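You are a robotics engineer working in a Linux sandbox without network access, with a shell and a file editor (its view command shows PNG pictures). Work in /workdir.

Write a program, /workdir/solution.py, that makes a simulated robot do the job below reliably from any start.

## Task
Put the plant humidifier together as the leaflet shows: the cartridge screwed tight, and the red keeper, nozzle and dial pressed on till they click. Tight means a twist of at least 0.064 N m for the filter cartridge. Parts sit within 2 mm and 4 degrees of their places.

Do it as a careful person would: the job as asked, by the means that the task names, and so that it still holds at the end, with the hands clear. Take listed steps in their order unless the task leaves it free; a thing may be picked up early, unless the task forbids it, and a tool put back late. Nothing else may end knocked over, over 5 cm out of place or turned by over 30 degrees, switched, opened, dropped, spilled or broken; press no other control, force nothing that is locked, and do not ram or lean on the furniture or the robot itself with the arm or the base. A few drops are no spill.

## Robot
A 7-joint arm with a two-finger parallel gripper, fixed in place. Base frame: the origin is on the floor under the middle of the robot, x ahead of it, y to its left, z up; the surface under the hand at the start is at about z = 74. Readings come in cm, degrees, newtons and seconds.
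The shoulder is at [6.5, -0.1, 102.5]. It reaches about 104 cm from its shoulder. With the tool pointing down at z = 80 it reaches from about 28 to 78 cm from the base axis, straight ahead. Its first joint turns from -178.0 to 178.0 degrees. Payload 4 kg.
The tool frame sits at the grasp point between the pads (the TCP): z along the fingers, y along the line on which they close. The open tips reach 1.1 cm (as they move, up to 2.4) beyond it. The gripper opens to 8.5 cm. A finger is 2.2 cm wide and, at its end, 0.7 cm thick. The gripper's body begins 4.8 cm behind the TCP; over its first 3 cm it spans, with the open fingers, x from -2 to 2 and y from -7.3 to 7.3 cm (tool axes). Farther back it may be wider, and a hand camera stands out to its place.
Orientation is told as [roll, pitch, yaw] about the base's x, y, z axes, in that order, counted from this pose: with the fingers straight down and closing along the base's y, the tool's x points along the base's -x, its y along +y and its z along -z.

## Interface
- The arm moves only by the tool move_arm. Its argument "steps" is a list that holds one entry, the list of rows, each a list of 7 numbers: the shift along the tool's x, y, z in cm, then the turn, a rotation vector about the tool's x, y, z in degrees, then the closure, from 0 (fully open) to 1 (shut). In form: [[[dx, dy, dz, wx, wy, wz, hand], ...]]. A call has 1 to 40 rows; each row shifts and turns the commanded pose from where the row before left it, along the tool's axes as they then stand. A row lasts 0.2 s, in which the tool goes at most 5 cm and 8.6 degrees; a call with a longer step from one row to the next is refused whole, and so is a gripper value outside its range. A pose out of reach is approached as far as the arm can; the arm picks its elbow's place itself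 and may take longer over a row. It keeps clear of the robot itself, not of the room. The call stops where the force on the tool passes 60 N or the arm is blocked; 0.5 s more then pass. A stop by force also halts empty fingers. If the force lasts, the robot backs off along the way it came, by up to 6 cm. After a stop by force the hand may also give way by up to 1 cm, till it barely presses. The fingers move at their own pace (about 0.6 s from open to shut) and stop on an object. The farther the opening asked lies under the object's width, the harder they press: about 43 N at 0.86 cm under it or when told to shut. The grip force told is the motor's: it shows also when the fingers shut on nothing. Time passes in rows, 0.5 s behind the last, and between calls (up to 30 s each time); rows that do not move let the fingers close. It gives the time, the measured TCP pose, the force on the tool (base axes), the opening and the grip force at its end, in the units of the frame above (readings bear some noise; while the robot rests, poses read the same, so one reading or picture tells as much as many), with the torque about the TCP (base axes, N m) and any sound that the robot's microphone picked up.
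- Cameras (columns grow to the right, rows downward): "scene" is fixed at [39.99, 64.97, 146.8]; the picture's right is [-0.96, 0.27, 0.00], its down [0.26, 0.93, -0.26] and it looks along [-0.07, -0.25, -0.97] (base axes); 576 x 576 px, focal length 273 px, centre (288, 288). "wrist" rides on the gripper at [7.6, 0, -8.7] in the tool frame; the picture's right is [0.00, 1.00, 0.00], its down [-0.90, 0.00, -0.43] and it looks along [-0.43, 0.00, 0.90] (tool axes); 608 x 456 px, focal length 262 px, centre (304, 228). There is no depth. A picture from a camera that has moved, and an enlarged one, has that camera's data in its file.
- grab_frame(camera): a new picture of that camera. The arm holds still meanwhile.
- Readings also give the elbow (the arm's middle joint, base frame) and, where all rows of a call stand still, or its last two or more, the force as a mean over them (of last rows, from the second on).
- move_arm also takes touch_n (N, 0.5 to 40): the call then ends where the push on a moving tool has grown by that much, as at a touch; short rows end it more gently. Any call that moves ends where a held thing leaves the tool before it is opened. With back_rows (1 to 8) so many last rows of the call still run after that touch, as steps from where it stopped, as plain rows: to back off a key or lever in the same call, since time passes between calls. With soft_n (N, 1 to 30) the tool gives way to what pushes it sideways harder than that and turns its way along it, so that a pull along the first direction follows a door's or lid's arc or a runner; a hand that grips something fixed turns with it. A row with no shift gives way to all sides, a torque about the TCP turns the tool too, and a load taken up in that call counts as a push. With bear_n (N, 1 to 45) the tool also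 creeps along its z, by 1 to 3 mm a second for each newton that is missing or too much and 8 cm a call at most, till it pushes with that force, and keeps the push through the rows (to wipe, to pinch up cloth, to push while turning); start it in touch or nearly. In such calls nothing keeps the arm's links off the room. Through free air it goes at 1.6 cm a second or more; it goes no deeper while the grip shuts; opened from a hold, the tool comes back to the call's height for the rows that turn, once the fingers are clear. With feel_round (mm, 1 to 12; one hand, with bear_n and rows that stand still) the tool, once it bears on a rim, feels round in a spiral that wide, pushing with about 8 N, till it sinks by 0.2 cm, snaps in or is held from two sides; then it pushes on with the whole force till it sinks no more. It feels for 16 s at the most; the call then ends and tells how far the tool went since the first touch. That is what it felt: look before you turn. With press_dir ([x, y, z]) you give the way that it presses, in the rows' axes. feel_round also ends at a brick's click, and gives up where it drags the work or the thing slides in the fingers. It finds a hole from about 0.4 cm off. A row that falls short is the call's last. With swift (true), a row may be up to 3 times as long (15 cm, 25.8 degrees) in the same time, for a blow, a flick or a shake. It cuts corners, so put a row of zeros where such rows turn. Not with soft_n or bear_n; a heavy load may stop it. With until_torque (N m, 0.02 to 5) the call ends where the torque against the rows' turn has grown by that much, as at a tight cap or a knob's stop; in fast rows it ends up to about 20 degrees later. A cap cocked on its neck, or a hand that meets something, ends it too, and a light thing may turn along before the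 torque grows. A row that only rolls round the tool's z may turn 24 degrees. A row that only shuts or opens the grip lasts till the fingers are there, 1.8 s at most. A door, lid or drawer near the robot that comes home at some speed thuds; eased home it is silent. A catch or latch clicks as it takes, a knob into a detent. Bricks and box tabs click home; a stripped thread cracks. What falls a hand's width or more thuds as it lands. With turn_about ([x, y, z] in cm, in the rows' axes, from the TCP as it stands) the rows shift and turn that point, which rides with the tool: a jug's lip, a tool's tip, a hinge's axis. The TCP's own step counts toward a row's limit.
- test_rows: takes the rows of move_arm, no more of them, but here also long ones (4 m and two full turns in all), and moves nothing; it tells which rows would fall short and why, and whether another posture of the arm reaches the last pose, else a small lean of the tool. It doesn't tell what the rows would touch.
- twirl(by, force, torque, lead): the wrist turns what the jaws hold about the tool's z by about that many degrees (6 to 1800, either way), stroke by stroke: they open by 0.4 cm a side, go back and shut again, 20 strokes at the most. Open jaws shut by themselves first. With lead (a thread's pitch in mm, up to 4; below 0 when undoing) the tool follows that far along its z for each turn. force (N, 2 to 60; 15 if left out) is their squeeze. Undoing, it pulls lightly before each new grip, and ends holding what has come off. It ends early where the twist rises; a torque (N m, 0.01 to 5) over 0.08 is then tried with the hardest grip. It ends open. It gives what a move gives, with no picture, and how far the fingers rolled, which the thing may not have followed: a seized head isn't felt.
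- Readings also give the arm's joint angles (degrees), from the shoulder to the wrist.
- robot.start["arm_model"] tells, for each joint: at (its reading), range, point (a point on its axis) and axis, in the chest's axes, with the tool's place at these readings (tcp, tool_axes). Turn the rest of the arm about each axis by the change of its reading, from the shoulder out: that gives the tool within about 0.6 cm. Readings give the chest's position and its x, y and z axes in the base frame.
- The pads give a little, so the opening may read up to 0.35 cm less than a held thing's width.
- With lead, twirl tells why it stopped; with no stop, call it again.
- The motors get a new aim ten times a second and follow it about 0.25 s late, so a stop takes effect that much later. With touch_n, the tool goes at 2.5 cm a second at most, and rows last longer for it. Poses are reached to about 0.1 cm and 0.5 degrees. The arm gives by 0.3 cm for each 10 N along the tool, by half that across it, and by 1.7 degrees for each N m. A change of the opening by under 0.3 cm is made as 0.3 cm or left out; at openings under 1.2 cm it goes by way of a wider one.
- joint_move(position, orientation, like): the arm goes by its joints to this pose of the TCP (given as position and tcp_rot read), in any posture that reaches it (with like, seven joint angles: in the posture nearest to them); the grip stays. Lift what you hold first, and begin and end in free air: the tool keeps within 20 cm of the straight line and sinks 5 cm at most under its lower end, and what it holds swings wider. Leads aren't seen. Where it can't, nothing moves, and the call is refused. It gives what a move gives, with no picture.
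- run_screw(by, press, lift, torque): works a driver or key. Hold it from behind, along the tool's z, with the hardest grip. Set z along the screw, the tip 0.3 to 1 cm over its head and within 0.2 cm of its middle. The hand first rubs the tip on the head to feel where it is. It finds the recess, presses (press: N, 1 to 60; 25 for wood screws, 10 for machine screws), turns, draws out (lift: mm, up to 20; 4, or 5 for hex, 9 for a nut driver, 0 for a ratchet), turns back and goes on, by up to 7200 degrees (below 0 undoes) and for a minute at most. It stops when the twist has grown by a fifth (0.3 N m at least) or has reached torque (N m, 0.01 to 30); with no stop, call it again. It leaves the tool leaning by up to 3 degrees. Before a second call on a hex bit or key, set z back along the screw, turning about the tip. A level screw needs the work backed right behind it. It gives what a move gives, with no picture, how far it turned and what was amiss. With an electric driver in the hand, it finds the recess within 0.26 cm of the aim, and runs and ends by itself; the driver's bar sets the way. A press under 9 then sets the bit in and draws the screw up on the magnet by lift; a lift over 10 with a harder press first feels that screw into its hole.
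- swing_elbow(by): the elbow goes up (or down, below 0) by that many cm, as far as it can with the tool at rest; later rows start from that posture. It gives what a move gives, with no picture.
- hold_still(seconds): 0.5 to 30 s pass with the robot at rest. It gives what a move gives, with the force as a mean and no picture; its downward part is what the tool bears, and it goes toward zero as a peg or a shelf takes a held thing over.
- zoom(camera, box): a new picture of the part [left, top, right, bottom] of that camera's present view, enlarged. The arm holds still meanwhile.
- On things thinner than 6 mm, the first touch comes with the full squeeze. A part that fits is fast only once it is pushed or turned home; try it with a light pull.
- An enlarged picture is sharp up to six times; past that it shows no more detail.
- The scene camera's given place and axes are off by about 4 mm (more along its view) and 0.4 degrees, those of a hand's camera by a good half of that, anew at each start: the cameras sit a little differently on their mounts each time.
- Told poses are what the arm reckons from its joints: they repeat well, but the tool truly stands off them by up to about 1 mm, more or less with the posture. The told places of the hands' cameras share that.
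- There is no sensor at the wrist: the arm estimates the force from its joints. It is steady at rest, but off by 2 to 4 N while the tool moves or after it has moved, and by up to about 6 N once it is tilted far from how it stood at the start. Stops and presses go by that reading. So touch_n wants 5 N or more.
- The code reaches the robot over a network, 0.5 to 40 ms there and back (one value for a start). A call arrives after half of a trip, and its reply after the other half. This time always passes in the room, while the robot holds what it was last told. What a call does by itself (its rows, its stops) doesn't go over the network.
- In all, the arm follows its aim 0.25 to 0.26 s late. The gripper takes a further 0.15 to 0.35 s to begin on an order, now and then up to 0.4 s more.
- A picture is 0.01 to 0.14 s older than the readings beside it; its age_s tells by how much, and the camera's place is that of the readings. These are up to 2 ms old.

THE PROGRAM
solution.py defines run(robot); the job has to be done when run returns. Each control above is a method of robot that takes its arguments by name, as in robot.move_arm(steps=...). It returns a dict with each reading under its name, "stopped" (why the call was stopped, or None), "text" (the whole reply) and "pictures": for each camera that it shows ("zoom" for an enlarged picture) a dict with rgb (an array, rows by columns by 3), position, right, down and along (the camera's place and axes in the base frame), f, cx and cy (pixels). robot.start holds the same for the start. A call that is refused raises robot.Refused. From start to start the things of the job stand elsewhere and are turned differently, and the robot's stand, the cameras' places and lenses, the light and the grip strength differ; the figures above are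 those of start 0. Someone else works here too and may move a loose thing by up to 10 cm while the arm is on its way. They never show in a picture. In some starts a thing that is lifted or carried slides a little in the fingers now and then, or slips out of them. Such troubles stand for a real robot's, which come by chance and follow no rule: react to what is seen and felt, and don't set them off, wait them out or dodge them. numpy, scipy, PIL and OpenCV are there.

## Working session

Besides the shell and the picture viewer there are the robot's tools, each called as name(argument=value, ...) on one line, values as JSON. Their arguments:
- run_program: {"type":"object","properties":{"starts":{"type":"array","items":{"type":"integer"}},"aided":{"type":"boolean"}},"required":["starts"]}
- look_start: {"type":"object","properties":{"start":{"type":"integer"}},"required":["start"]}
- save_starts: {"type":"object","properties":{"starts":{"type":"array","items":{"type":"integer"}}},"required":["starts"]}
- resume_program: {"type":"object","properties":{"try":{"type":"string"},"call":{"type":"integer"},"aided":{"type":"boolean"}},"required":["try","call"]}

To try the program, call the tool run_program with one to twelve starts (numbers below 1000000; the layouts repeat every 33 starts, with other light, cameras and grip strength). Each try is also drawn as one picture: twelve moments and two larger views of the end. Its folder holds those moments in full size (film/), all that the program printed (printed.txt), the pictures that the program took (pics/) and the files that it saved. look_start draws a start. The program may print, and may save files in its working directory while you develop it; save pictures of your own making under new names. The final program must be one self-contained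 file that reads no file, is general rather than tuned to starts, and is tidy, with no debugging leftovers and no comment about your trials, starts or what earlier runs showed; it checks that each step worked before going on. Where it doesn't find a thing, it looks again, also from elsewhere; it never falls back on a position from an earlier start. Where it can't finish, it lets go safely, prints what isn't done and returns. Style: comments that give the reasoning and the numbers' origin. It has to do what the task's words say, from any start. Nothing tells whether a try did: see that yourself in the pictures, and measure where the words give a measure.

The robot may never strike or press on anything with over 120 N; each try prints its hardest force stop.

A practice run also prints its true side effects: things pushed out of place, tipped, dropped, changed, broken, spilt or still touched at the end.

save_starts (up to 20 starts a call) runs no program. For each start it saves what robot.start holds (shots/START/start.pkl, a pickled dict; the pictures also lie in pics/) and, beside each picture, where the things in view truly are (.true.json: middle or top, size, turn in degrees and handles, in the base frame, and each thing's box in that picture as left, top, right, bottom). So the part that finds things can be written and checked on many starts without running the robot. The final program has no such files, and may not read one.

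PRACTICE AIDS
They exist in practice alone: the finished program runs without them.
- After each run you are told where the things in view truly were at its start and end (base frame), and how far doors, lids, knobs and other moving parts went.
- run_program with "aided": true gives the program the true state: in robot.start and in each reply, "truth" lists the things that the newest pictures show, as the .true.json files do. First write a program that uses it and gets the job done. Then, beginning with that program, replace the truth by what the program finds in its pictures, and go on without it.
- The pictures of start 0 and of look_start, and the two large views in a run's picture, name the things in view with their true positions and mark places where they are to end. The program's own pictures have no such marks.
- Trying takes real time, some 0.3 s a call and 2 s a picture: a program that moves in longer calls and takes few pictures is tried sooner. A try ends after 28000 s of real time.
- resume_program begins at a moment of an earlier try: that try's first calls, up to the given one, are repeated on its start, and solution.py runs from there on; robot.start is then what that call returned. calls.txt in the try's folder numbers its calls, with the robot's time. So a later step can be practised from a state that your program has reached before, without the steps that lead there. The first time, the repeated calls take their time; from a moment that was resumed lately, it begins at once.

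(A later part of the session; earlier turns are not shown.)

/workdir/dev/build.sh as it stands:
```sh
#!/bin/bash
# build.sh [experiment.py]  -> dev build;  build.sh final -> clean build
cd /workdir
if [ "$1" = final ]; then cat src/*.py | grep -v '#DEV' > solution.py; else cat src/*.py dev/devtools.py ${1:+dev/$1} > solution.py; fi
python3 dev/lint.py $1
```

run_program(starts=[13,0,2,3,8,16], aided=true)

```text
start 13: the program ran to its end; ended at 864 s after 538 calls; force stops 0; side effects: none; picture: runs/028_start13/film.png
truly, at the start (base frame, cm): humidifier base middle [55.7, 37.1, 77.0], turned -57.0 degrees; float ring middle [45.8, 22.0, 74.7], turned 175.0 degrees; humidifier tank middle [37.0, 52.2, 79.0], turned -116.0 degrees; mist pipe middle [79.6, 33.8, 81.5], turned 151.0 degrees; tank lid middle [67.8, 26.3, 75.4], turned 133.0 degrees; float keeper middle [58.1, 16.9, 74.7], turned -179.0 degrees; filter cartridge middle [32.8, 34.1, 75.3], turned -134.0 degrees; mist nozzle middle [64.3, 15.0, 75.3], turned -150.0 degrees; mist dial middle [44.4, 41.4, 74.9], turned 32.0 degrees
truly, at the end (base frame, cm): humidifier base middle [55.8, 37.5, 77.0], turned -68.0 degrees; humidifier tank middle [58.0, 38.4, 83.4], turned -138.0 degrees; mist pipe middle [58.0, 38.4, 84.9], turned 132.0 degrees; tank lid middle [58.0, 38.4, 89.1], turned 148.0 degrees; mist nozzle middle [58.0, 38.4, 92.8], turned -129.0 degrees; mist dial middle [49.8, 35.1, 77.8], turned 98.0 degrees; heat sink middle [20.6, 58.5, 75.5], turned 135.0 degrees; thumb knob middle [33.0, 62.4, 75.3], turned 135.0 degrees; light module middle [12.3, 57.8, 74.9], turned 135.0 degrees; heat sink middle [26.1, 64.0, 75.5], turned 135.0 degrees
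The humidifier is put together.

start 0: the program ran to its end; ended at 870 s after 514 calls; force stops 0; side effects: none; picture: runs/028_start0/film.png
truly, at the start (base frame, cm): humidifier base middle [35.5, 51.0, 77.0], turned -48.0 degrees; float ring middle [21.0, 43.7, 74.7], turned -84.0 degrees; humidifier tank middle [28.3, 64.7, 79.0], turned 41.0 degrees; mist pipe middle [64.3, 35.1, 81.5], turned 152.0 degrees; tank lid middle [45.0, 34.4, 75.4], turned 16.0 degrees; float keeper middle [21.9, 57.1, 74.7], turned 119.0 degrees; filter cartridge middle [40.3, 23.3, 75.3], turned 123.0 degrees; mist nozzle middle [53.3, 47.1, 75.3], turned -151.0 degrees; mist dial middle [69.9, 48.2, 74.9], turned -4.0 degrees; heat sink middle [6.4, 65.5, 75.5], turned 135.0 degrees; thumb knob middle [18.9, 69.5, 75.3], turned 135.0 degrees; heat sink middle [12.0, 71.1, 75.5], turned 135.0 degrees; light module middle [-1.8, 64.9, 74.9], turned 135.0 degrees; lamp shade middle [17.3, 76.7, 76.2], turned 135.0 degrees; thumb knob middle [24.2, 74.8, 75.3], turned 135.0 degrees
truly, at the end (base frame, cm): humidifier base middle [35.7, 50.8, 77.0], turned -49.0 degrees; humidifier tank middle [37.5, 52.3, 83.4], turned 29.0 degrees; mist pipe middle [37.5, 52.3, 84.9], turned -179.0 degrees; tank lid middle [37.6, 52.3, 89.1], turned 34.0 degrees; mist nozzle middle [37.5, 52.3, 92.8], turned -135.0 degrees; mist dial middle [30.8, 46.6, 77.8], turned -98.0 degrees; heat sink middle [6.4, 65.5, 75.5], turned 135.0 degrees; thumb knob middle [18.9, 69.5, 75.3], turned 135.0 degrees; light module middle [-1.8, 64.9, 74.9], turned 135.0 degrees; heat sink middle [12.0, 71.1, 75.5], turned 135.0 degrees
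The humidifier is put together.

start 2: the program ran to its end; ended at 896 s after 548 calls; force stops 0; side effects: none; picture: runs/028_start2/film.png
truly, at the start (base frame, cm): humidifier base middle [43.1, 50.1, 77.0], turned -45.0 degrees; float ring middle [38.9, 36.6, 74.7], turned -81.0 degrees; humidifier tank middle [36.2, 63.3, 79.0], turned -128.0 degrees; mist pipe middle [63.4, 41.1, 81.5], turned 116.0 degrees; tank lid middle [46.9, 30.2, 75.4], turned -131.0 degrees; float keeper middle [39.3, 24.2, 74.7], turned -5.0 degrees; filter cartridge middle [33.7, 42.6, 75.3], turned -49.0 degrees; mist nozzle middle [27.2, 56.6, 75.3], turned -104.0 degrees; mist dial middle [17.9, 41.1, 74.9], turned -93.0 degrees; white name label middle [67.9, 14.8, 78.7], turned -45.0 degrees; purple name label middle [72.1, 19.1, 78.7], turned -45.0 degrees; label holder middle [70.0, 17.0, 75.5], turned -45.0 degrees; purple corm cup middle [72.7, 7.2, 77.6], turned -125.0 degrees; white corm cup middle [79.1, 13.6, 77.6], turned 175.0 degrees
truly, at the end (base frame, cm): humidifier base middle [43.1, 50.0, 77.0], turned -50.0 degrees; humidifier tank middle [44.9, 51.6, 83.4], turned -140.0 degrees; mist pipe middle [44.9, 51.6, 84.9], turned 130.0 degrees; tank lid middle [44.9, 51.7, 89.1], turned -116.0 degrees; mist nozzle middle [44.9, 51.6, 92.8], turned -120.0 degrees; mist dial middle [38.2, 45.9, 77.8], turned 8.0 degrees; heat sink middle [6.4, 65.5, 75.5], turned 135.0 degrees; thumb knob middle [18.9, 69.5, 75.3], turned 135.0 degrees
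At the lid: the lid has been moved.
The humidifier is put together.

start 3: the program ran to its end; ended at 908 s after 573 calls; force stops 0; side effects: none; picture: runs/028_start3/film.png
truly, at the start (base frame, cm): humidifier base middle [27.7, 38.6, 77.0], turned -134.0 degrees; float ring middle [57.3, 38.7, 74.7], turned 49.0 degrees; humidifier tank middle [42.6, 42.5, 79.0], turned -136.0 degrees; mist pipe middle [62.2, 18.3, 81.5], turned 133.0 degrees; tank lid middle [55.0, 26.4, 75.4], turned -129.0 degrees; float keeper middle [34.6, 23.2, 74.7], turned -121.0 degrees; filter cartridge middle [39.4, 26.6, 75.3], turned 133.0 degrees; mist nozzle middle [65.9, 32.6, 75.3], turned 42.0 degrees; mist dial middle [43.7, 19.1, 74.9], turned -69.0 degrees; heat sink middle [10.0, 54.9, 75.5], turned 135.0 degrees; light module middle [1.7, 54.3, 74.9], turned 135.0 degrees; heat sink middle [15.5, 60.5, 75.5], turned 135.0 degrees; thumb knob middle [22.4, 58.9, 75.3], turned 135.0 degrees
truly, at the end (base frame, cm): humidifier base middle [27.8, 38.6, 77.0], turned -142.0 degrees; humidifier tank middle [29.3, 36.7, 83.4], turned -128.0 degrees; mist pipe middle [29.3, 36.7, 84.9], turned 176.0 degrees; tank lid middle [29.3, 36.6, 89.1], turned -100.0 degrees; mist nozzle middle [29.3, 36.7, 92.8], turned 90.0 degrees; mist dial middle [23.8, 43.6, 77.8], turned 31.0 degrees; heat sink middle [10.0, 54.9, 75.5], turned 135.0 degrees; light module middle [1.7, 54.3, 74.9], turned 135.0 degrees; heat sink middle [15.5, 60.5, 75.5], turned 135.0 degrees; thumb knob middle [22.4, 58.9, 75.3], turned 135.0 degrees; lamp shade middle [20.8, 66.0, 76.2], turned 135.0 degrees; thumb knob middle [27.7, 64.2, 75.3], turned 135.0 degrees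; pot saucer middle [-6.0, 66.1, 75.7], turned -45.0 degrees; lamp shade middle [26.2, 71.4, 76.2], turned 135.0 degrees
The humidifier is put together.

start 8: the program ran to its end; ended at 872 s after 535 calls; force stops 0; side effects: none; picture: runs/028_start8/film.png
truly, at the start (base frame, cm): humidifier base middle [52.1, 38.2, 77.0], turned -18.0 degrees; float ring middle [30.6, 48.4, 74.7], turned -111.0 degrees; humidifier tank middle [40.5, 60.4, 79.0], turned -129.0 degrees; mist pipe middle [69.4, 27.1, 81.5], turned 134.0 degrees; tank lid middle [59.8, 20.3, 75.4], turned 151.0 degrees; float keeper middle [45.2, 14.4, 74.7], turned 145.0 degrees; filter cartridge middle [17.0, 51.3, 75.3], turned 152.0 degrees; mist nozzle middle [30.5, 36.9, 75.3], turned 120.0 degrees; mist dial middle [40.0, 30.4, 74.9], turned 60.0 degrees; white name label middle [75.0, 7.8, 78.7], turned -45.0 degrees; purple name label middle [79.2, 12.0, 78.7], turned -45.0 degrees; label holder middle [77.1, 9.9, 75.5], turned -45.0 degrees; purple corm cup middle [79.8, 0.1, 77.6], turned -125.0 degrees
truly, at the end (base frame, cm): humidifier base middle [52.0, 39.2, 77.0], turned -31.0 degrees; humidifier tank middle [53.3, 41.3, 83.4], turned -149.0 degrees; mist pipe middle [53.3, 41.3, 84.9], turned 152.0 degrees; tank lid middle [53.3, 41.3, 89.1], turned 171.0 degrees; mist nozzle middle [53.3, 41.3, 92.8], turned 104.0 degrees; mist dial middle [48.7, 33.8, 77.8], turned -4.0 degrees
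The humidifier is put together.

start 16: the program ran to its end; ended at 902 s after 573 calls; force stops 0; side effects: none; picture: runs/028_start16/film.png
truly, at the start (base frame, cm): humidifier base middle [42.0, 43.2, 77.0], turned 136.0 degrees; float ring middle [28.8, 54.5, 74.7], turned -64.0 degrees; humidifier tank middle [35.1, 63.1, 79.0], turned 49.0 degrees; mist pipe middle [58.0, 46.6, 81.5], turned 132.0 degrees; tank lid middle [54.2, 34.2, 75.4], turned 112.0 degrees; float keeper middle [40.0, 29.3, 74.7], turned 8.0 degrees; filter cartridge middle [23.3, 45.7, 75.3], turned -142.0 degrees; mist nozzle middle [46.6, 26.2, 75.3], turned 44.0 degrees; mist dial middle [55.2, 51.5, 74.9], turned 168.0 degrees
truly, at the end (base frame, cm): humidifier base middle [37.9, 41.2, 77.0], turned -86.0 degrees; humidifier tank middle [40.3, 41.4, 83.4], turned 35.0 degrees; mist pipe middle [40.3, 41.3, 84.9], turned 141.0 degrees; tank lid middle [40.3, 41.4, 89.1], turned 127.0 degrees; mist nozzle middle [40.3, 41.3, 92.8], turned 61.0 degrees; mist dial middle [31.5, 40.7, 77.8], turned 104.0 degrees; heat sink middle [10.0, 69.1, 75.5], turned 135.0 degrees
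The humidifier is put together.
```

```bash
cd /workdir && dev/build.sh final && wc solution.py && sed -n 1,330p solution.py
```

```text
unused local radius circle
unused local z circle
unused local middle lining
unused local half_sizes lining
unused local points lambda
unused local pose edges
unused local eye edges
unused local hull __init__
unused local warmth table_tone
unused local pale table_tone
unused local tone showing
unused local seen showing
unused local pixels showing
unused local rim sightings
unused local closure follow
unused local foot lying_grasps
unused local edge lying_grasps
unused local skipped parts
unused local balls rate
unused local headings grasps
unused local centre fan
unused local middle best_fit
unused local span fitted
unused local bottom measure
unused globals set()
unused members {'merit', 'likeness', 'best', 'moved', 'fitted'}
long lines []
 2018 12154 98787 solution.py
"""Puts the plant humidifier together in the leaflet's order.

The parts are found by their colours in the wrist camera's pictures and then measured by
fitting their known outlines to enlarged pictures. The job goes in rounds: look over the
bench, plan the next move for the first part that is not done, make it, and check it. So
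a part that was moved, or that slid or slipped out of the fingers, is simply met again
in the next round.
"""

import re
from collections import Counter, namedtuple
from contextlib import contextmanager, suppress
from functools import cached_property, lru_cache
from itertools import product

import cv2
import numpy as np
from scipy import ndimage
from scipy.spatial.transform import Rotation

# --------------------------------------------------------------------------
# Poses and the arm's reach. Lengths are in cm, angles in degrees. A pose is
# (point, matrix whose columns are the axes), in the base frame.
# --------------------------------------------------------------------------

X, Y, Z = np.eye(3)
ROT_ZERO = np.diag([-1.0, 1.0, -1.0])    # the tool's axes where tcp_rot reads 0
SHOULDER = np.array([6.0, 0.0, 102.5])   # this and the lengths: from arm_model
UPPER_ARM, FOREARM, WRIST_TO_TCP = 42.1, 31.4, 31.0
STRETCH = 72.0                           # 1.5 short of straight, where the arm is singular


class Trouble(Exception):
    """Something did not work; the text says what."""


def norm(v):
    return np.linalg.norm(v, axis=-1)


def unit(v):
    return v / np.maximum(norm(v), 1e-9)[..., None]


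def wrap(angle):
    return (angle + 180.0) % 360.0 - 180.0


def azimuth(v):
    return np.degrees(np.arctan2(v[1], v[0]))


def level(angle):
    """The horizontal unit vector with that azimuth."""
    return np.array([np.cos(np.radians(angle)), np.sin(np.radians(angle)), 0.0])


def turn(vector):
    """The rotation matrix of a rotation vector in degrees."""
    return cv2.Rodrigues(np.radians(np.asarray(vector, float)))[0]


def turn_between(start, end):
    """The rotation vector that takes start to end, in start's own axes."""
    return Rotation.from_matrix(start.T @ end).as_rotvec(degrees=True)


def compose(outer, inner):
    return outer[0] + outer[1] @ inner[0], outer[1] @ inner[1]


def relative(outer, pose):
    """The pose in the frame of outer."""
    return (pose[0] - outer[0]) @ outer[1], outer[1].T @ pose[1]


def raised(pose, height):
    return pose[0] + height * Z, pose[1]


def angle_between(a, b):
    return np.degrees(np.arccos(np.clip(unit(a) @ unit(b), -1.0, 1.0)))


def axes_along(axis):
    """Some right-handed axes whose z is the given one."""
    x = unit(np.cross(Y if abs(axis[1]) < 0.9 else X, axis))
    return np.column_stack([x, np.cross(axis, x), axis])


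def upright_or_flat(axes):
    """The axes, turned so that their z is exactly vertical or level."""
    z = axes[:, 2]
    rest = np.sign(z[2]) * Z if abs(z[2]) > 0.7 else unit(z * [1, 1, 0])
    return turn(unit(np.cross(z, rest)) * angle_between(z, rest)) @ axes


def hand_axes(heading, tilt):
    """Tool axes with a level closing line and the camera's side towards heading.

    With a positive tilt the fingers point that way too and the camera rises.
    """
    return turn(Z * heading) @ np.diag([1.0, -1.0, -1.0]) @ turn(Y * tilt)


def heading_and_tilt(axes):
    heading = azimuth(axes[:, 1]) + 90.0
    return heading, np.degrees(np.arctan2(axes[:, 2] @ level(heading), -axes[2, 2]))


def outward(point):
    """The azimuth of a point as seen from the shoulder."""
    return azimuth(point - SHOULDER)


def reach(points):
    """The level distance of points from the shoulder."""
    return norm((points - SHOULDER)[..., :2])


def posture(point, axes, slack=0.0):
    """Joint angles for a pose with the elbow on top, or None if it is out of reach.

    The wrist is kept bent one way: through straight it would flip, and wind its joints up.
    Goals keep a margin to all limits, and the ways to them may use a share of it as slack.
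    """
    to_wrist = point - WRIST_TO_TCP * axes[:, 2] - SHOULDER
    span = norm(to_wrist)
    # Nearer than 27 the elbow meets its 145 degree limit; over the base, joint 1 spins.
    if not 28.0 - slack < span < STRETCH + 0.5 * slack or norm(to_wrist[:2]) < 17.0 - 2 * slack:
        return None
    bend = 180.0 - np.degrees(np.arccos(
        (UPPER_ARM ** 2 + FOREARM ** 2 - span ** 2) / (2 * UPPER_ARM * FOREARM)))
    lean = angle_between(to_wrist, Z) - np.degrees(np.arccos(
        (UPPER_ARM ** 2 + span ** 2 - FOREARM ** 2) / (2 * UPPER_ARM * span)))
    swing = azimuth(to_wrist)
    wrist = (turn(Z * swing) @ turn(Y * (lean + bend))).T @ axes
    roll, pitch = azimuth(wrist[:, 2]), angle_between(wrist[:, 2], Z)
    spin = wrap(azimuth(((turn(Z * roll) @ turn(Y * pitch)).T @ wrist)[:, 0]) + 180.0)
    # The limits are 175, 117 and 175.
    if max(abs(roll) - 125.0, 20.0 - pitch, pitch - 108.0, abs(spin) - 150.0) > 7.0 * slack:
        return None
    return np.array([swing, lean, 0.0, bend, -roll, pitch, -spin])


def pose_of(joints):
    """The pose that has that posture."""
    swing, lean, _, bend, roll, pitch, spin = joints
    upper = turn(Z * swing) @ turn(Y * lean)
    fore = upper @ turn(Y * bend)
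    axes = fore @ turn(-Z * roll) @ turn(Y * pitch) @ turn(Z * (180.0 - spin))
    return SHOULDER + (UPPER_ARM * upper + FOREARM * fore + WRIST_TO_TCP * axes)[:, 2], axes


def strain(joints):
    """A cost from 0 to about 1 for postures near a limit or a singularity."""
    _, _, _, bend, roll, pitch, spin = np.abs(joints)
    return (max(0.0, abs(bend - 85.0) - 40.0) / 50.0 + max(0.0, abs(pitch - 65.0) - 30.0) / 50.0
            + max(0.0, roll - 45.0) / 150.0 + (spin / 200.0) ** 2)


def poses_along(start, end, step, step_angle):
    """Poses on the straight way after start up to end, no more than the given steps apart."""
    shift, twist = end[0] - start[0], turn_between(start[1], end[1])
    count = max(1, int(np.ceil(max(norm(shift) / step, norm(twist) / step_angle))))
    return [(start[0] + share * shift, start[1] @ turn(share * twist))
            for share in np.linspace(0.0, 1.0, count + 1)[1:]]


def swing_along(start, end, step, step_angle):
    """The same on the way on which all joints turn evenly, and so stay within their limits."""
    joints = posture(*start, 1.0), posture(*end, 1.0)
    probe = [pose_of(between) for between in np.linspace(*joints, 5)]
    count = max(len(poses_along(a, b, step / 4, step_angle / 4)) for a, b in zip(probe, probe[1:]))
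    return [pose_of(between) for between in np.linspace(*joints, count + 1)[1:]]


def within_reach(pose):
    """The pose, shifted towards or from the shoulder as far as the arm needs, or None."""
    away = level(outward(pose[0]))
    for shift in sorted(np.arange(-30.0, 20.0, 0.5), key=abs):
        if posture(pose[0] + shift * away, pose[1], 1.0) is not None:
            return pose[0] + shift * away, pose[1]
    return None


# --------------------------------------------------------------------------
# The hand's shape, as balls (x, y, z, radius) in the tool frame. The figures
# are from the robot's description and from pictures of the hand.
# --------------------------------------------------------------------------

WIDEST = 8.5
CAMERA_AT = np.array([7.58, 0.0, -8.85])
CAMERA_PITCH = 25.5                      # so with this tilt the camera looks straight down
CAMERA_AXES = np.column_stack([Y, turn(-Y * CAMERA_PITCH) @ -X, turn(-Y * CAMERA_PITCH) @ Z])


def tip_reach(opening):
    """How far the tips stand beyond the TCP: they swing on links 5.7 long."""
    return 1.1 + 0.95 * (np.sqrt(5.68 ** 2 - (opening / 2 - 0.54) ** 2) - 4.3)


@lru_cache(maxsize=None)
def hand_balls(opening):
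    inner, tip = opening / 2, tip_reach(opening)
    knuckle = (5.6 + 0.08 * opening, -6.5 - 0.29 * opening)
    bars = []    # (x, from (y, z), to (y, z), radius, number of balls)
    for x in (-0.77, -0.26, 0.26, 0.77):
        bars.append((x, (inner + 0.33, tip - 0.33), (inner + 0.33, tip - 3.6), 0.35, 6))
    for x in (-1, 1):
        bars += [(0.4 * x, (inner + 0.9, tip - 1.1), (inner + 0.9, tip - 4.0), 0.45, 4),
                 (1.35 * x, (inner + 0.7, tip - 4.6), (1.3, -8.0), 0.65, 5),
                 (0.8 * x, (inner + 2.5, tip - 5.1), knuckle, 0.8, 6)]
    bars += [(0.0, (inner + 1.3, tip - 4.7), (inner + 2.0, tip - 5.0), 0.75, 2)]
    bars += [(0.0, (0.8, -6.4), (2.8, -8.3), 1.75, 3),         # palm
             (-4.4, (1.1, -9.0), (1.1, -11.4), 1.3, 3),        # box opposite the camera
             (6.3, (1.2, -15.6), (3.2, -15.6), 2.1, 2)]        # housing behind the camera
    half = np.array([[x, y, z, radius] for x, a, b, radius, count in bars
                     for y, z in np.linspace(a, b, count)])
    middle = [[8.1, 0, -9.9, 2.2], [5.0, 0, -12.0, 1.0], [0, 0, -13.0, 4.0]]    # camera, coupling
    middle += [[0, 0, z, 4.8] for z in (-17.0, -21.0, -26.0, -31.0)]            # wrist
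    return np.vstack([half, half * [1, -1, 1, 1], middle])


def placed(balls, pose):
    return np.column_stack([pose[0] + balls[:, :3] @ pose[1].T, balls[:, 3]])


# --------------------------------------------------------------------------
# Obstacles: each gives the distance from points to it, below 0 inside.
# --------------------------------------------------------------------------

def block(middle, half_sizes):
    def distance(points):
        excess = np.abs(points - middle) - half_sizes
        return norm(np.maximum(excess, 0.0)) + np.minimum(excess.max(axis=-1), 0.0)
    return distance


def distance_to(region):
    """The same for the cells of a grid, counted in cells."""
    return ndimage.distance_transform_edt(~region) - ndimage.distance_transform_edt(region)


def clearance(balls, obstacles):
    return min((float(np.min(distance(balls[:, :3]) - balls[:, 3])) for distance in obstacles),
               default=np.inf)


# --------------------------------------------------------------------------
# The kit. Every part is turned about its own z, with z = 0 at its foot. The
# outlines (radius, height) were measured in pictures of the parts.
# --------------------------------------------------------------------------

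def circle(radius, z, count):
    return np.array([radius * level(a) + z * Z for a in np.linspace(0, 360, int(count), False)])


class Solid:
    """A solid of revolution; marks are further circles that show on its surface."""

    CELL = 0.02

    def __init__(self, outline, marks=(), at=(0.0, 0.0, 0.0)):
        self.outline, self.at = np.array(outline, float), np.array(at, float)
        self.circles = [c for c in (*outline, *marks) if c[0] > 0]
        self.radius, self.height = self.outline.max(axis=0)
        self.corner = np.array([-self.radius, self.outline[:, 1].min()]) - 1.0
        size = (np.array([self.radius, self.height]) + 1.0 - self.corner) / self.CELL
        filled = np.zeros(size[::-1].astype(int) + 1, np.uint8)
        for side in (1, -1):
            corners = np.rint((self.outline * [side, 1] - self.corner) / self.CELL)
            cv2.fillPoly(filled, [corners.astype(np.int32)], 1)
        self.field = self.CELL * distance_to(filled > 0)

    def distance(self, points):
        points = points - self.at
        cell = (np.stack([norm(points[..., :2]), points[..., 2]], -1) - self.corner) / self.CELL
        known = np.clip(cell, 0, np.array(self.field.shape[::-1]) - 1)
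        index = np.rint(known).astype(int)
        return self.field[index[..., 1], index[..., 0]] + self.CELL * norm(cell - known)

    def filling(self, count):
        """Points in the material, from its outer half."""
        spread = np.random.default_rng(0).uniform([-1, -1, 0], 1, (100 * count, 3))
        points = spread * [self.radius, self.radius, self.height]
        points = points[self.distance(self.at + points) < -0.12]
        radii = norm(points[:, :2])
        return self.at + points[radii > max(np.median(radii), radii.max() - 0.6)][:count]

    def edges(self, eye):
        """Points and tangents of the circles, and of the flanks as seen from the eye."""
        points = [p for r, z in self.circles for p in circle(r, z, 16 + 22 * np.sqrt(r) + 8 * r)]
        tangents = list(unit(np.cross(Z, points)))
        eye = eye - self.at
        for (r0, z0), (r1, z1) in zip(self.outline, self.outline[1:]):
            if z1 - z0 < 0.4:
                continue
            grazing = (r0 + (r1 - r0) / (z1 - z0) * (eye[2] - z0)) / max(norm(eye[:2]), 1e-6)
            if abs(grazing) >= 1:
                continue
            for side in (-1, 1):
                ray = level(azimuth(eye) + side * np.degrees(np.arccos(grazing)))
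                ends = np.array([r0 * ray + z0 * Z, r1 * ray + z1 * Z])
                count = int(4 + 5 * (z1 - z0))
                points += list(np.linspace(*ends, count + 2)[1:-1])
                tangents += [unit(ends[1] - ends[0])] * count
        return np.array(points) + self.at, np.array(tangents)


class Part:
    """A part's shape and what is known of it."""

    def __init__(self, name, colour, solids, waist, tips_at, boxes=()):
        self.name, self.colour, self.solids, self.boxes = name, colour, solids, boxes
        self.waist, self.tips_at = waist, tips_at    # gripped at this width, down to this height
        self.radius, self.height = solids[0].radius, solids[0].height
        self.long = self.height > 4 * self.radius
        self.core = solids[0].filling(80)
        self.halo = np.vstack([circle(self.radius + 0.7, share * self.height, 20)
                               for share in (0.0, 0.3, 0.7, 1.0)])
        self.balls = self.lining()
        self.pose = None         # None while it is lost or in the hand
        self.last_seen = None    # where to begin looking for it then
        self.tumbled = False     # it may lie any way up
        self.host, self.seated, self.done = None, False, False
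        self.rise = 0.0          # its foot's height over the table in the end

    def goes_on(self, host, place, depth, entered, fastening, drop=0.0):
        self.host, self.place, self.rise = host, place, host.rise + place[2]
```

```bash
cd /workdir && sed -n 330,760p solution.py
```

```text
        self.host, self.place, self.rise = host, place, host.rise + place[2]
        self.depth, self.entered, self.fastening, self.drop = depth, entered, fastening, drop

    def lining(self):
        """Balls that line the part's outside, in its own frame."""
        balls = []
        for solid in self.solids:
            size = min(0.5, solid.radius)
            low = solid.outline[:, 1].min()
            for z in np.linspace(low + size, solid.height - size, 2 + int(solid.height / 2.5)):
                ring = solid.at + circle(solid.radius - size, z, 4 + 4 * solid.radius)
                balls += [[*point, size] for point in ring]
        for middle, half_sizes in self.boxes:
            balls += [[*(middle + (half_sizes - 0.5) * signs), 0.5]
                      for signs in product((-1, 0, 1), repeat=3)]
        return np.array(balls)

    def obstacle(self, pose=None):
        foot, axes = pose or self.pose
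        pieces = [solid.distance for solid in self.solids] + [block(*box) for box in self.boxes]
        return lambda points: np.min([piece((points - foot) @ axes) for piece in pieces], axis=0)

    def edges(self, pose, eye):
        """Edge points and tangents in the part's own frame."""
        found = [solid.edges((eye - pose[0]) @ pose[1]) for solid in self.solids]
        return np.vstack([f[0] for f in found]), np.vstack([f[1] for f in found])

    def point(self, local):
        return self.pose[0] + self.pose[1] @ np.asarray(local, float)

    def centred(self, middle, axes):
        """The pose with those axes that has the part's middle there."""
        return middle - axes[:, 2] * self.height / 2, axes

    @property
    def seat(self):
        return self.host.point(self.place)

    @property
    def mouth(self):
        return self.seat + self.depth * Z

    @property
    def bottom(self):
        """The point of the surface under its middle."""
        return self.middle - Z * (self.radius if self.lying else self.height / 2)

    @property
    def middle(self):
        return self.point(Z * self.height / 2)

    @property
    def axis(self):
        return self.pose[1][:, 2]

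    @property
    def lying(self):
        return abs(self.axis[2]) < 0.5


# Places in the base's frame, whose x points at the control box.
FLOOR, LEDGE, BOX_TOP = 3.4, 4.4, 2.7
POST = np.array([0.0, -3.2, 0.0])
STUD = np.array([0.0, 3.2, 0.0])
SPINDLE = np.array([8.9, 0.0, 0.0])
CONTROL_BOX = np.array([[8.2, 0.0, BOX_TOP / 2], [2.6, 2.6, BOX_TOP / 2]])    # middle, half sizes
LID_PLATE = 1.1    # the height of the lid's flat top over its foot


def make_kit():
    """The parts by name, in the leaflet's order."""
    base = Part("base", "white", [
        Solid([(0, 0), (6, 0), (6, 5.17), (5.92, 5.29), (5.72, 5.29), (5.54, 5.07), (5.54, LEDGE),
               (5, LEDGE), (5, FLOOR), (1.1, FLOOR), (1.1, 4.19), (0.94, 4.37), (0, 4.37)],
              marks=[(0.7, 4.38)]),
        Solid([(0, FLOOR), (0.3, FLOOR), (0.3, 5.2), (0.24, 5.2), (0.24, 5.9), (0.13, 6), (0, 6)],
              at=POST),
        Solid([(0, FLOOR), (0.41, FLOOR), (0.41, 4.19), (0.31, 4.36), (0, 4.36)], at=STUD),
        Solid([(0, BOX_TOP), (0.3, BOX_TOP), (0.3, 3.6), (0.2, 3.7), (0, 3.7)],
              marks=[(1.5, BOX_TOP), (1.64, BOX_TOP)], at=SPINDLE)], 2.2, 3.65, [CONTROL_BOX])
    ring = Part("float ring", "yellow", [Solid(
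        [(0.5, 0), (1.1, 0), (1.1, 1.4), (0.5, 1.4), (0.38, 1.28), (0.38, 0.12)])], 2.2, 0.4)
    keeper = Part("keeper", "red", [Solid(
        [(0.35, 0), (0.7, 0), (0.7, 1.3), (0.6, 1.4), (0, 1.4), (0, 0.9), (0.25, 0.9),
         (0.25, 0.1)])], 1.4, 0.35)
    cartridge = Part("cartridge", "teal", [Solid(
        [(0.57, 0), (1.25, 0), (1.25, 1.35), (1.29, 1.35), (1.29, 3.08), (1.17, 3.2), (0, 3.2),
         (0, 1.1), (0.42, 1.1), (0.42, 0.15)])], 2.6, 2.15)
    tank = Part("tank", "blue", [Solid(
        [(1.45, 2.6), (5.1, 2.6), (5.1, 0), (5.5, 0), (5.5, 10), (5.22, 10), (5.09, 9.85),
         (5.09, 3), (1.77, 3), (1.77, 10), (1.57, 10), (1.45, 9.85)])], 3.55, 7.8)
    pipe = Part("pipe", "grey", [Solid(
        [(0.97, 0), (1.38, 0), (1.38, 14.1), (1.25, 14.1), (1.25, 14.88), (1.14, 15),
         (0.97, 15)])], 2.76, 11.8)
    lid = Part("lid", "white", [Solid(
        [(1.48, 0.7), (4.8, 0.7), (4.8, 0), (5.05, 0), (5.05, 0.7), (5.5, 0.7), (5.5, LID_PLATE),
         (2.1, LID_PLATE), (2.1, 2.8), (1.48, 2.8)])], 4.2, 1.4)
    nozzle = Part("nozzle", "black", [Solid(
        [(1.4, 0), (1.7, 0), (1.7, 2), (1.15, 2.7), (0, 2.7), (0, 1), (1.27, 1),
         (1.27, 0.12)])], 3.4, 0.4)
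    dial = Part("dial", "orange", [Solid(
        [(0.42, 0), (1.3, 0), (1.26, 1.68), (1.14, 1.8), (0, 1.8), (0, 1.1), (0.31, 1.1),
         (0.31, 0.1)])], 2.6, 0.4)

    # What each part goes on, where its foot ends up in that part's frame, how far above
    # that it first meets it, under what height it has surely gone in, and how it is
    # fastened. The fingers have no room between the base's boss and ledge, so the ring
    # slides down the last bit of its post by itself.
    ring.goes_on(base, POST + FLOOR * Z, 2.6, 1.3, "laid", drop=0.8)
    keeper.goes_on(base, POST + 5.2 * Z, 0.8, 0.5, "pressed")
    cartridge.goes_on(base, STUD + FLOOR * Z, 1.0, 0.65, "screwed")
    tank.goes_on(base, LEDGE * Z, 0.9, 0.3, "laid")
    pipe.goes_on(tank, (FLOOR - LEDGE) * Z, 11.0, 0.4, "laid")
    lid.goes_on(pipe, 10.3 * Z, 4.0, 0.3, "laid")
    nozzle.goes_on(pipe, 14.1 * Z, 0.9, 0.7, "pressed")
    dial.goes_on(base, SPINDLE + 2.85 * Z, 0.85, 0.55, "pressed")
    cartridge.tumbled = True    # the leaflet's other parts stand; this one comes on its side
    return {part.name: part
            for part in (base, ring, keeper, cartridge, tank, pipe, lid, nozzle, dial)}


# --------------------------------------------------------------------------
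# Pictures, and fitting a part's edges to them
# --------------------------------------------------------------------------

def sample(image, pixels):
    """The image's values at pixel coordinates (a grid of them); 0 outside the image."""
    pixels = np.clip(pixels - 0.5, -9, 9999).astype(np.float32)
    return cv2.remap(image, pixels[..., 0], pixels[..., 1], cv2.INTER_LINEAR)


def hidden(points, eye, obstacles, depth=0.05):
    """Which points lie behind an obstacle, found by stepping along their rays."""
    steps = np.concatenate([np.arange(0.1, 2.0, 0.1), np.arange(2.0, 18.0, 0.3)])
    steps = steps[steps < norm(points - eye).min()]
    probes = points[:, None] + unit(eye - points)[:, None] * steps[:, None]
    blocked = np.zeros(len(points), bool)
    for distance in obstacles:
        blocked |= (distance(probes) < -depth).any(axis=1)
    return blocked


class View:
    """A camera's pose and lens, with its picture and the hand's balls as they stood then."""

    def __init__(self, picture, camera, hand=None):
        self.rgb, self.f = picture.get("rgb"), picture["f"]
        self.centre = np.array([picture["cx"], picture["cy"]])
        self.size = 2 * self.centre if self.rgb is None else np.array(self.rgb.shape[1::-1])
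        self.camera, self.eye, self.hand = camera, camera[0], hand
        self.smooth, self.edginess = lru_cache()(self.smooth), lru_cache()(self.edginess)

    def project(self, points):
        local = (points - self.eye) @ self.camera[1]
        return self.centre + self.f * local[..., :2] / np.maximum(local[..., 2:], 1e-3)

    def rays(self, pixels):
        flat = (np.asarray(pixels, float) - self.centre) / self.f
        return np.concatenate([flat, np.ones_like(flat[..., :1])], -1) @ self.camera[1].T

    def on_level(self, pixels, z):
        """Where the rays through the pixels meet the height z."""
        rays = self.rays(pixels)
        return self.eye + rays * (z - self.eye[2]) / np.minimum(rays[..., 2:], -1e-3)

    def scale(self, point):
        """Pixels per cm at that point."""
        return self.f / np.maximum((point - self.eye) @ self.camera[1][:, 2], 1.0)

    def framed(self, points, margin=4):
        pixels = self.project(points)
        return np.all((pixels > margin) & (pixels < self.size - margin), axis=-1)

    def behind_hand(self, points):
        rays, centres, radii = unit(points - self.eye), self.hand[:, :3] - self.eye, self.hand[:, 3]
        along = rays @ centres.T
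        hit = (norm(centres) ** 2 - along ** 2 < radii ** 2) & (along > 0)
        hit &= (along < norm(points - self.eye)[:, None]) & (norm(centres) > radii + 0.5)
        return hit.any(axis=1)

    def shows(self, points, obstacles):
        """Which of the points are in plain sight, and near enough to be made out."""
        seen = self.framed(points) & ~self.behind_hand(points) & (norm(points - self.eye) < 70.0)
        if seen.any():
            seen[seen] = ~hidden(points[seen], self.eye, obstacles)
        return seen

    def smooth(self, blur):
        return cv2.GaussianBlur(self.rgb.astype(np.float32), (0, 0), blur)

    def edginess(self, pitch):
        """The products xx, xy and yy of the relative change over so many pixels."""
        image = self.smooth(0.7 * pitch)
        gain = (pitch / 8 / (image.mean(axis=2) + 25))[..., None]
        gx, gy = cv2.Sobel(image, -1, 1, 0) * gain, cv2.Sobel(image, -1, 0, 1) * gain
        return np.dstack([(gx * gx).sum(2), (gx * gy).sum(2), (gy * gy).sum(2)])

    def on_edges(self, points, tangents, pitch):
        """How well the points lie on edges that run their way; strong ones count as clear ones."""
        pixels = self.project(points)
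        tx, ty = np.moveaxis(unit(self.project(points + 0.01 * tangents) - pixels), -1, 0)
        xx, xy, yy = np.moveaxis(sample(self.edginess(pitch), pixels), -1, 0)
        across = xx * ty * ty - 2 * xy * tx * ty + yy * tx * tx
        return (across ** 2 / (xx + yy + 1e-9) / (across + 0.04 ** 2)) ** 2

    @cached_property
    def grain(self):
        """The usual change from one pixel to the next where there is no edge."""
        return np.median(norm(np.diff(self.smooth(1.0)[::4], axis=1)))

    @cached_property
    def tones(self):
        """Each pixel's log red/green, log blue/green and log brightness.

        Light and colour cast only add a constant to these.
        """
        red, green, blue = np.moveaxis(np.log(self.smooth(1.0) + 8), -1, 0)
        return np.dstack([red - green, blue - green, (red + green + blue) / 3])

    @cached_property
    def past_hand(self):
        """The pixels that the hand leaves free."""
        width, height = self.size
        grid = np.stack(np.meshgrid(np.arange(2, width, 4), np.arange(2, height, 4)), -1)
        covered = self.behind_hand(self.eye + 50 * self.rays(grid.reshape(-1, 2)))
        covered = cv2.dilate(covered.reshape(grid.shape[:2]).astype(np.uint8), np.ones((3, 3)))
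        return cv2.resize(covered, (width, height), interpolation=cv2.INTER_NEAREST) == 0


class Outline:
    """The edges of a part that a view should show, and their matches in the picture."""

    def __init__(self, view, part, pose, obstacles):
        self.view = view
        points, tangents = part.edges(pose, view.eye)
        world = pose[0] + points @ pose[1].T
        seen = view.shows(world, [part.obstacle(pose), *obstacles])
        self.points, self.tangents = points[seen], tangents[seen]
        # The silhouette always shows; an edge between two faces does only in the right light.
        hull = cv2.convexHull(view.project(world).astype(np.float32))
        inside = [cv2.pointPolygonTest(hull, tuple(pixel), True) for pixel in self.pixels(pose)]
        self.outer = np.array(inside) < 0.02 * view.scale(pose[0])
        self.importance = np.where(self.outer, 3.0, 1.0)
        self.image = view.smooth(1.0)

    def pixels(self, pose):
        return self.view.project(pose[0] + self.points @ pose[1].T)

    def normals(self, pose):
        ahead = self.view.project(pose[0] + (self.points + 0.01 * self.tangents) @ pose[1].T)
        return unit(ahead - self.pixels(pose))[:, ::-1] * [1, -1]

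    def search(self, pose, ways, span):
        """The pose, shifted by up to span along two ways, that lies best on the picture's edges."""
        scale = self.view.scale(pose[0] + pose[1] @ self.points.mean(axis=0))
        pitch = max(2, round(span * scale / 22))
        steps = np.arange(-span, span + 1e-6, pitch / scale)
        shifts = np.stack(np.meshgrid(steps, steps), -1).reshape(-1, 2) @ ways
        some = slice(None, None, 1 + len(self.points) // 250)
        points = pose[0] + self.points[some] @ pose[1].T + shifts[:, None]
        score = self.view.on_edges(points, self.tangents[some] @ pose[1].T, pitch)
        return pose[0] + shifts[np.argmax(score @ self.importance[some])], pose[1]

    def match(self, pose, window):
        """For each point, find the edge across it within so many pixels."""
        offsets = np.arange(-window - 1.0, window + 1.1, 0.5)
        pixels, self.normal = self.pixels(pose), self.normals(pose)
        strips = sample(self.image, pixels[:, None] + offsets[:, None] * self.normal[:, None])
        slope = norm(strips[:, 2:] - strips[:, :-2])
        left, mid, right = slope[:, :-2], slope[:, 1:-1], slope[:, 2:]
        offsets = offsets[2:-2]
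        # A clear edge changes the brightness by 2 % a pixel, and stands out of the grain.
        clear = np.hypot(0.02 * np.sqrt(self.importance) * (strips.mean(axis=(1, 2)) + 25),
                         2.5 * self.view.grain)[:, None]
        strength = np.where((mid >= left) & (mid > right), mid ** 2 / (mid ** 2 + clear ** 2), 0.0)
        nearest = np.argmax(strength * np.exp(-(offsets / window) ** 2), axis=1)
        best = np.arange(len(pixels)), nearest
        bend = np.minimum((left - 2 * mid + right)[best], -1e-9)
        offset = offsets[nearest] + np.clip(0.25 * (left - right)[best] / bend, -0.5, 0.5)
        self.found, self.weight = pixels + offset[:, None] * self.normal, strength[best]

    def misses(self, pose):
        return np.sum((self.pixels(pose) - self.found) * self.normal, axis=1)

    def refine(self, pose, ways, pivot):
        """The pose, moved in the given ways (shift and turn), that lies on the picture's edges."""
        def moved(amounts):
            shift, spin = np.split(amounts @ ways, 2)
            return pivot + shift + turn(spin) @ (pose[0] - pivot), turn(spin) @ pose[1]

        amounts, prior = np.zeros(len(ways)), np.eye(len(ways))
        for window in (7.0, 7.0, 6.0, 5.0, 4.0, 3.0, 3.0, 2.5):
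            self.match(moved(amounts), window)
            miss = self.misses(moved(amounts))
            slope = np.column_stack([self.misses(moved(amounts + 0.01 * way)) - miss
                                     for way in prior]) / 0.01
            # Neighbouring points err together, so some ten of them count as one reading.
            weight = 0.1 * self.weight / (1 + (2.5 * miss / window) ** 2) ** 2
            amounts -= np.linalg.solve(slope.T @ (weight[:, None] * slope) + prior,
                                       slope.T @ (weight * miss) + amounts)
        return moved(amounts)

    def hits(self, pose):
        """For each point, how clear an edge lies on it, from 0 to 1.

        The picture is good to 1.5 pixels, and the outlines to 0.035 cm.
        """
        self.match(pose, 3.0)
        slack = np.maximum(1.5, 0.035 * self.view.scale(pose[0] + self.points @ pose[1].T))
        return self.weight * (np.abs(self.misses(pose)) < slack)


class Fit:
    """The pose near a guess at which a part's edges match a view.

    shifts and turns are the ways in which it may move, each as long as the move to be
    expected. The first two shifts are searched over the span before refining. support
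    is the share of its edges that the picture shows; evidence weighs different guesses.
    """

    def __init__(self, view, part, guess, shifts, turns=(), span=0.0, obstacles=()):
        self.pose, self.support, self.evidence = guess, 0.0, -np.inf
        outline = Outline(view, part, guess, obstacles)
        if span and len(outline.points) >= 20:
            self.pose = outline.search(guess, unit(np.array(shifts[:2])), span)
            outline = Outline(view, part, self.pose, obstacles)
        if len(outline.points) < 20:
            return
        ways = np.array([[*s, 0, 0, 0] for s in shifts] + [[0, 0, 0, *t] for t in turns], float)
        pivot = self.pose[0] + self.pose[1] @ outline.points.mean(axis=0)
        self.pose = outline.refine(self.pose, ways, pivot)
        hits = outline.hits(self.pose)
        self.support = float(np.average(hits, weights=outline.importance))
        # Each hit counts against what lies midway between chance and a right outline.
        self.evidence = float((hits - np.where(outline.outer, 0.5, 0.25)) @ outline.importance)


def likeliest(fits):
    return max(fits, key=lambda fit: fit.evidence)


# --------------------------------------------------------------------------
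# Finding things by their colours
# --------------------------------------------------------------------------

# The middle and spread of each colour's tones, less the table's, as the parts show them.
COLOURS = {"white": ((-0.06, 0.12, 0.15), (0.08, 0.075, 0.6)),
           "grey": ((-0.08, 0.16, -0.55), (0.12, 0.11, 0.4)),
           "black": ((-0.06, 0.14, -1.3), (0.22, 0.22, 0.75)),
           "yellow": ((0.07, -0.95, -0.3), (0.2, 0.55, 1.1)),
           "red": ((0.85, 0.03, -0.55), (0.5, 0.25, 1.1)),
           "teal": ((-0.95, 0.16, -0.5), (0.47, 0.2, 1.0)),
           "blue": ((-0.48, 0.35, -0.5), (0.27, 0.19, 1.1)),
           "orange": ((0.47, -0.55, -0.3), (0.24, 0.32, 1.0)),
           "table": ((0.0, 0.0, -0.1), (0.06, 0.075, 0.7))}


def table_tone(view, known):
    """The table's tones in a wide view, or the known ones if it shows too little of it."""
    tones = view.tones[view.past_hand]
    if known is None:
        # The table is the warmest pale colour to fill 4 % of the view: wood is above 0.4.
        warmth = tones[:, 0] - tones[:, 1]
        pale = (np.abs(tones[:, 0] + 0.6 * tones[:, 1]) < 0.08) & (tones[:, 2] > 4.2)
        bands = [pale & (np.abs(warmth - w) < 0.02) for w in np.arange(0.36, 0.04, -0.02)]
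        known = next((np.median(tones[b], axis=0) for b in bands if b.mean() > 0.04), None)
    for _ in range(3 if known is not None else 0):
        near = norm((tones - known) / [0.05, 0.05, 0.5]) < 1
        if near.mean() > 0.04:
            known = np.median(tones[near], axis=0)
    return known


def coloured(view, colour, tone):
    """An image that is 1 where the view shows the colour."""
    middle, spread = COLOURS[colour]
    return ((norm((view.tones - tone - middle) / spread) < 1) & view.past_hand).astype(np.float32)


def showing(view, part, pose, tone, obstacles):
    """The shares of a part's body at which the view shows its colour, and bare table."""
    points = pose[0] + part.core @ pose[1].T
    seen, pixels = view.shows(points, obstacles), view.project(points[None])
    return [float(np.mean(seen * sample(coloured(view, colour, tone), pixels)))
            for colour in (part.colour, "table")]


def attitudes(part, step):
    """The ways a part may rest: its axes, and its middle's height over the surface."""
    ways = [(np.eye(3), part.height / 2)]
    if part.tumbled and part.radius < WIDEST / 2:
        ways.append((turn(180 * X), part.height / 2))
        ways += [(axes_along(level(a)), part.radius) for a in range(0, 360, step)]
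    return ways


def sightings(view, part, tone, surface, amid):
    """Likely poses of a part on a surface, best first.

    They have its colour inside and not round them, and there some of the colour amid.
    """
    mask, backdrop = coloured(view, part.colour, tone), coloured(view, amid, tone)

    def likeness(feet, axes, halo):
        inside, around, behind = (
            sample(image, view.project(feet[:, None] + points @ axes.T)).mean(axis=1)
            for image, points in ((mask, part.core), (mask, halo), (backdrop, halo)))
        return np.where((inside > 0.55) & (behind > 0.15), inside - around, 0.0)

    stride = max(1, int(min(part.radius, 2.0) * view.f / (view.eye[2] - surface) / 4))
    seeds = ndimage.maximum_filter(mask[::stride, ::stride], 5)    # its middle may be a hole
    pixels = np.argwhere(seeds)[:32000, ::-1] * stride + 0.5       # as many as remap takes
    rough = []
    for axes, height in attitudes(part, 15 if part.long else 45) if len(pixels) else []:
        middles = view.on_level(pixels, surface + height)
        score = likeness(part.centred(middles, axes)[0], axes, part.halo)
        rough += [(score[i], middles[i], axes) for i in np.flatnonzero(score > 0.25)]
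    places = []
    for _, middle, axes in sorted(rough, key=lambda entry: -entry[0]):
        if all(norm(middle - other) > max(part.radius, part.height / 2) for other, _ in places):
            places.append((middle, axes))

    # Seen at a slant the part covers some of its halo; without that it is placed more sharply.
    steps = np.linspace(-1, 1, 21) * (0.5 + 0.15 * max(part.height, 2 * part.radius))
    shifts = np.array([[x, y, 0.0] for x in steps for y in steps])
    found = []
    for place in places[:12]:
        pose = part.centred(*place)
        rim = cv2.convexHull(view.project(placed(part.balls, pose)[:, :3]).astype(np.float32))
        beyond = [-cv2.pointPolygonTest(rim, tuple(pixel), True) / view.scale(place[0])
                  for pixel in view.project(pose[0] + part.halo @ pose[1].T)]
```

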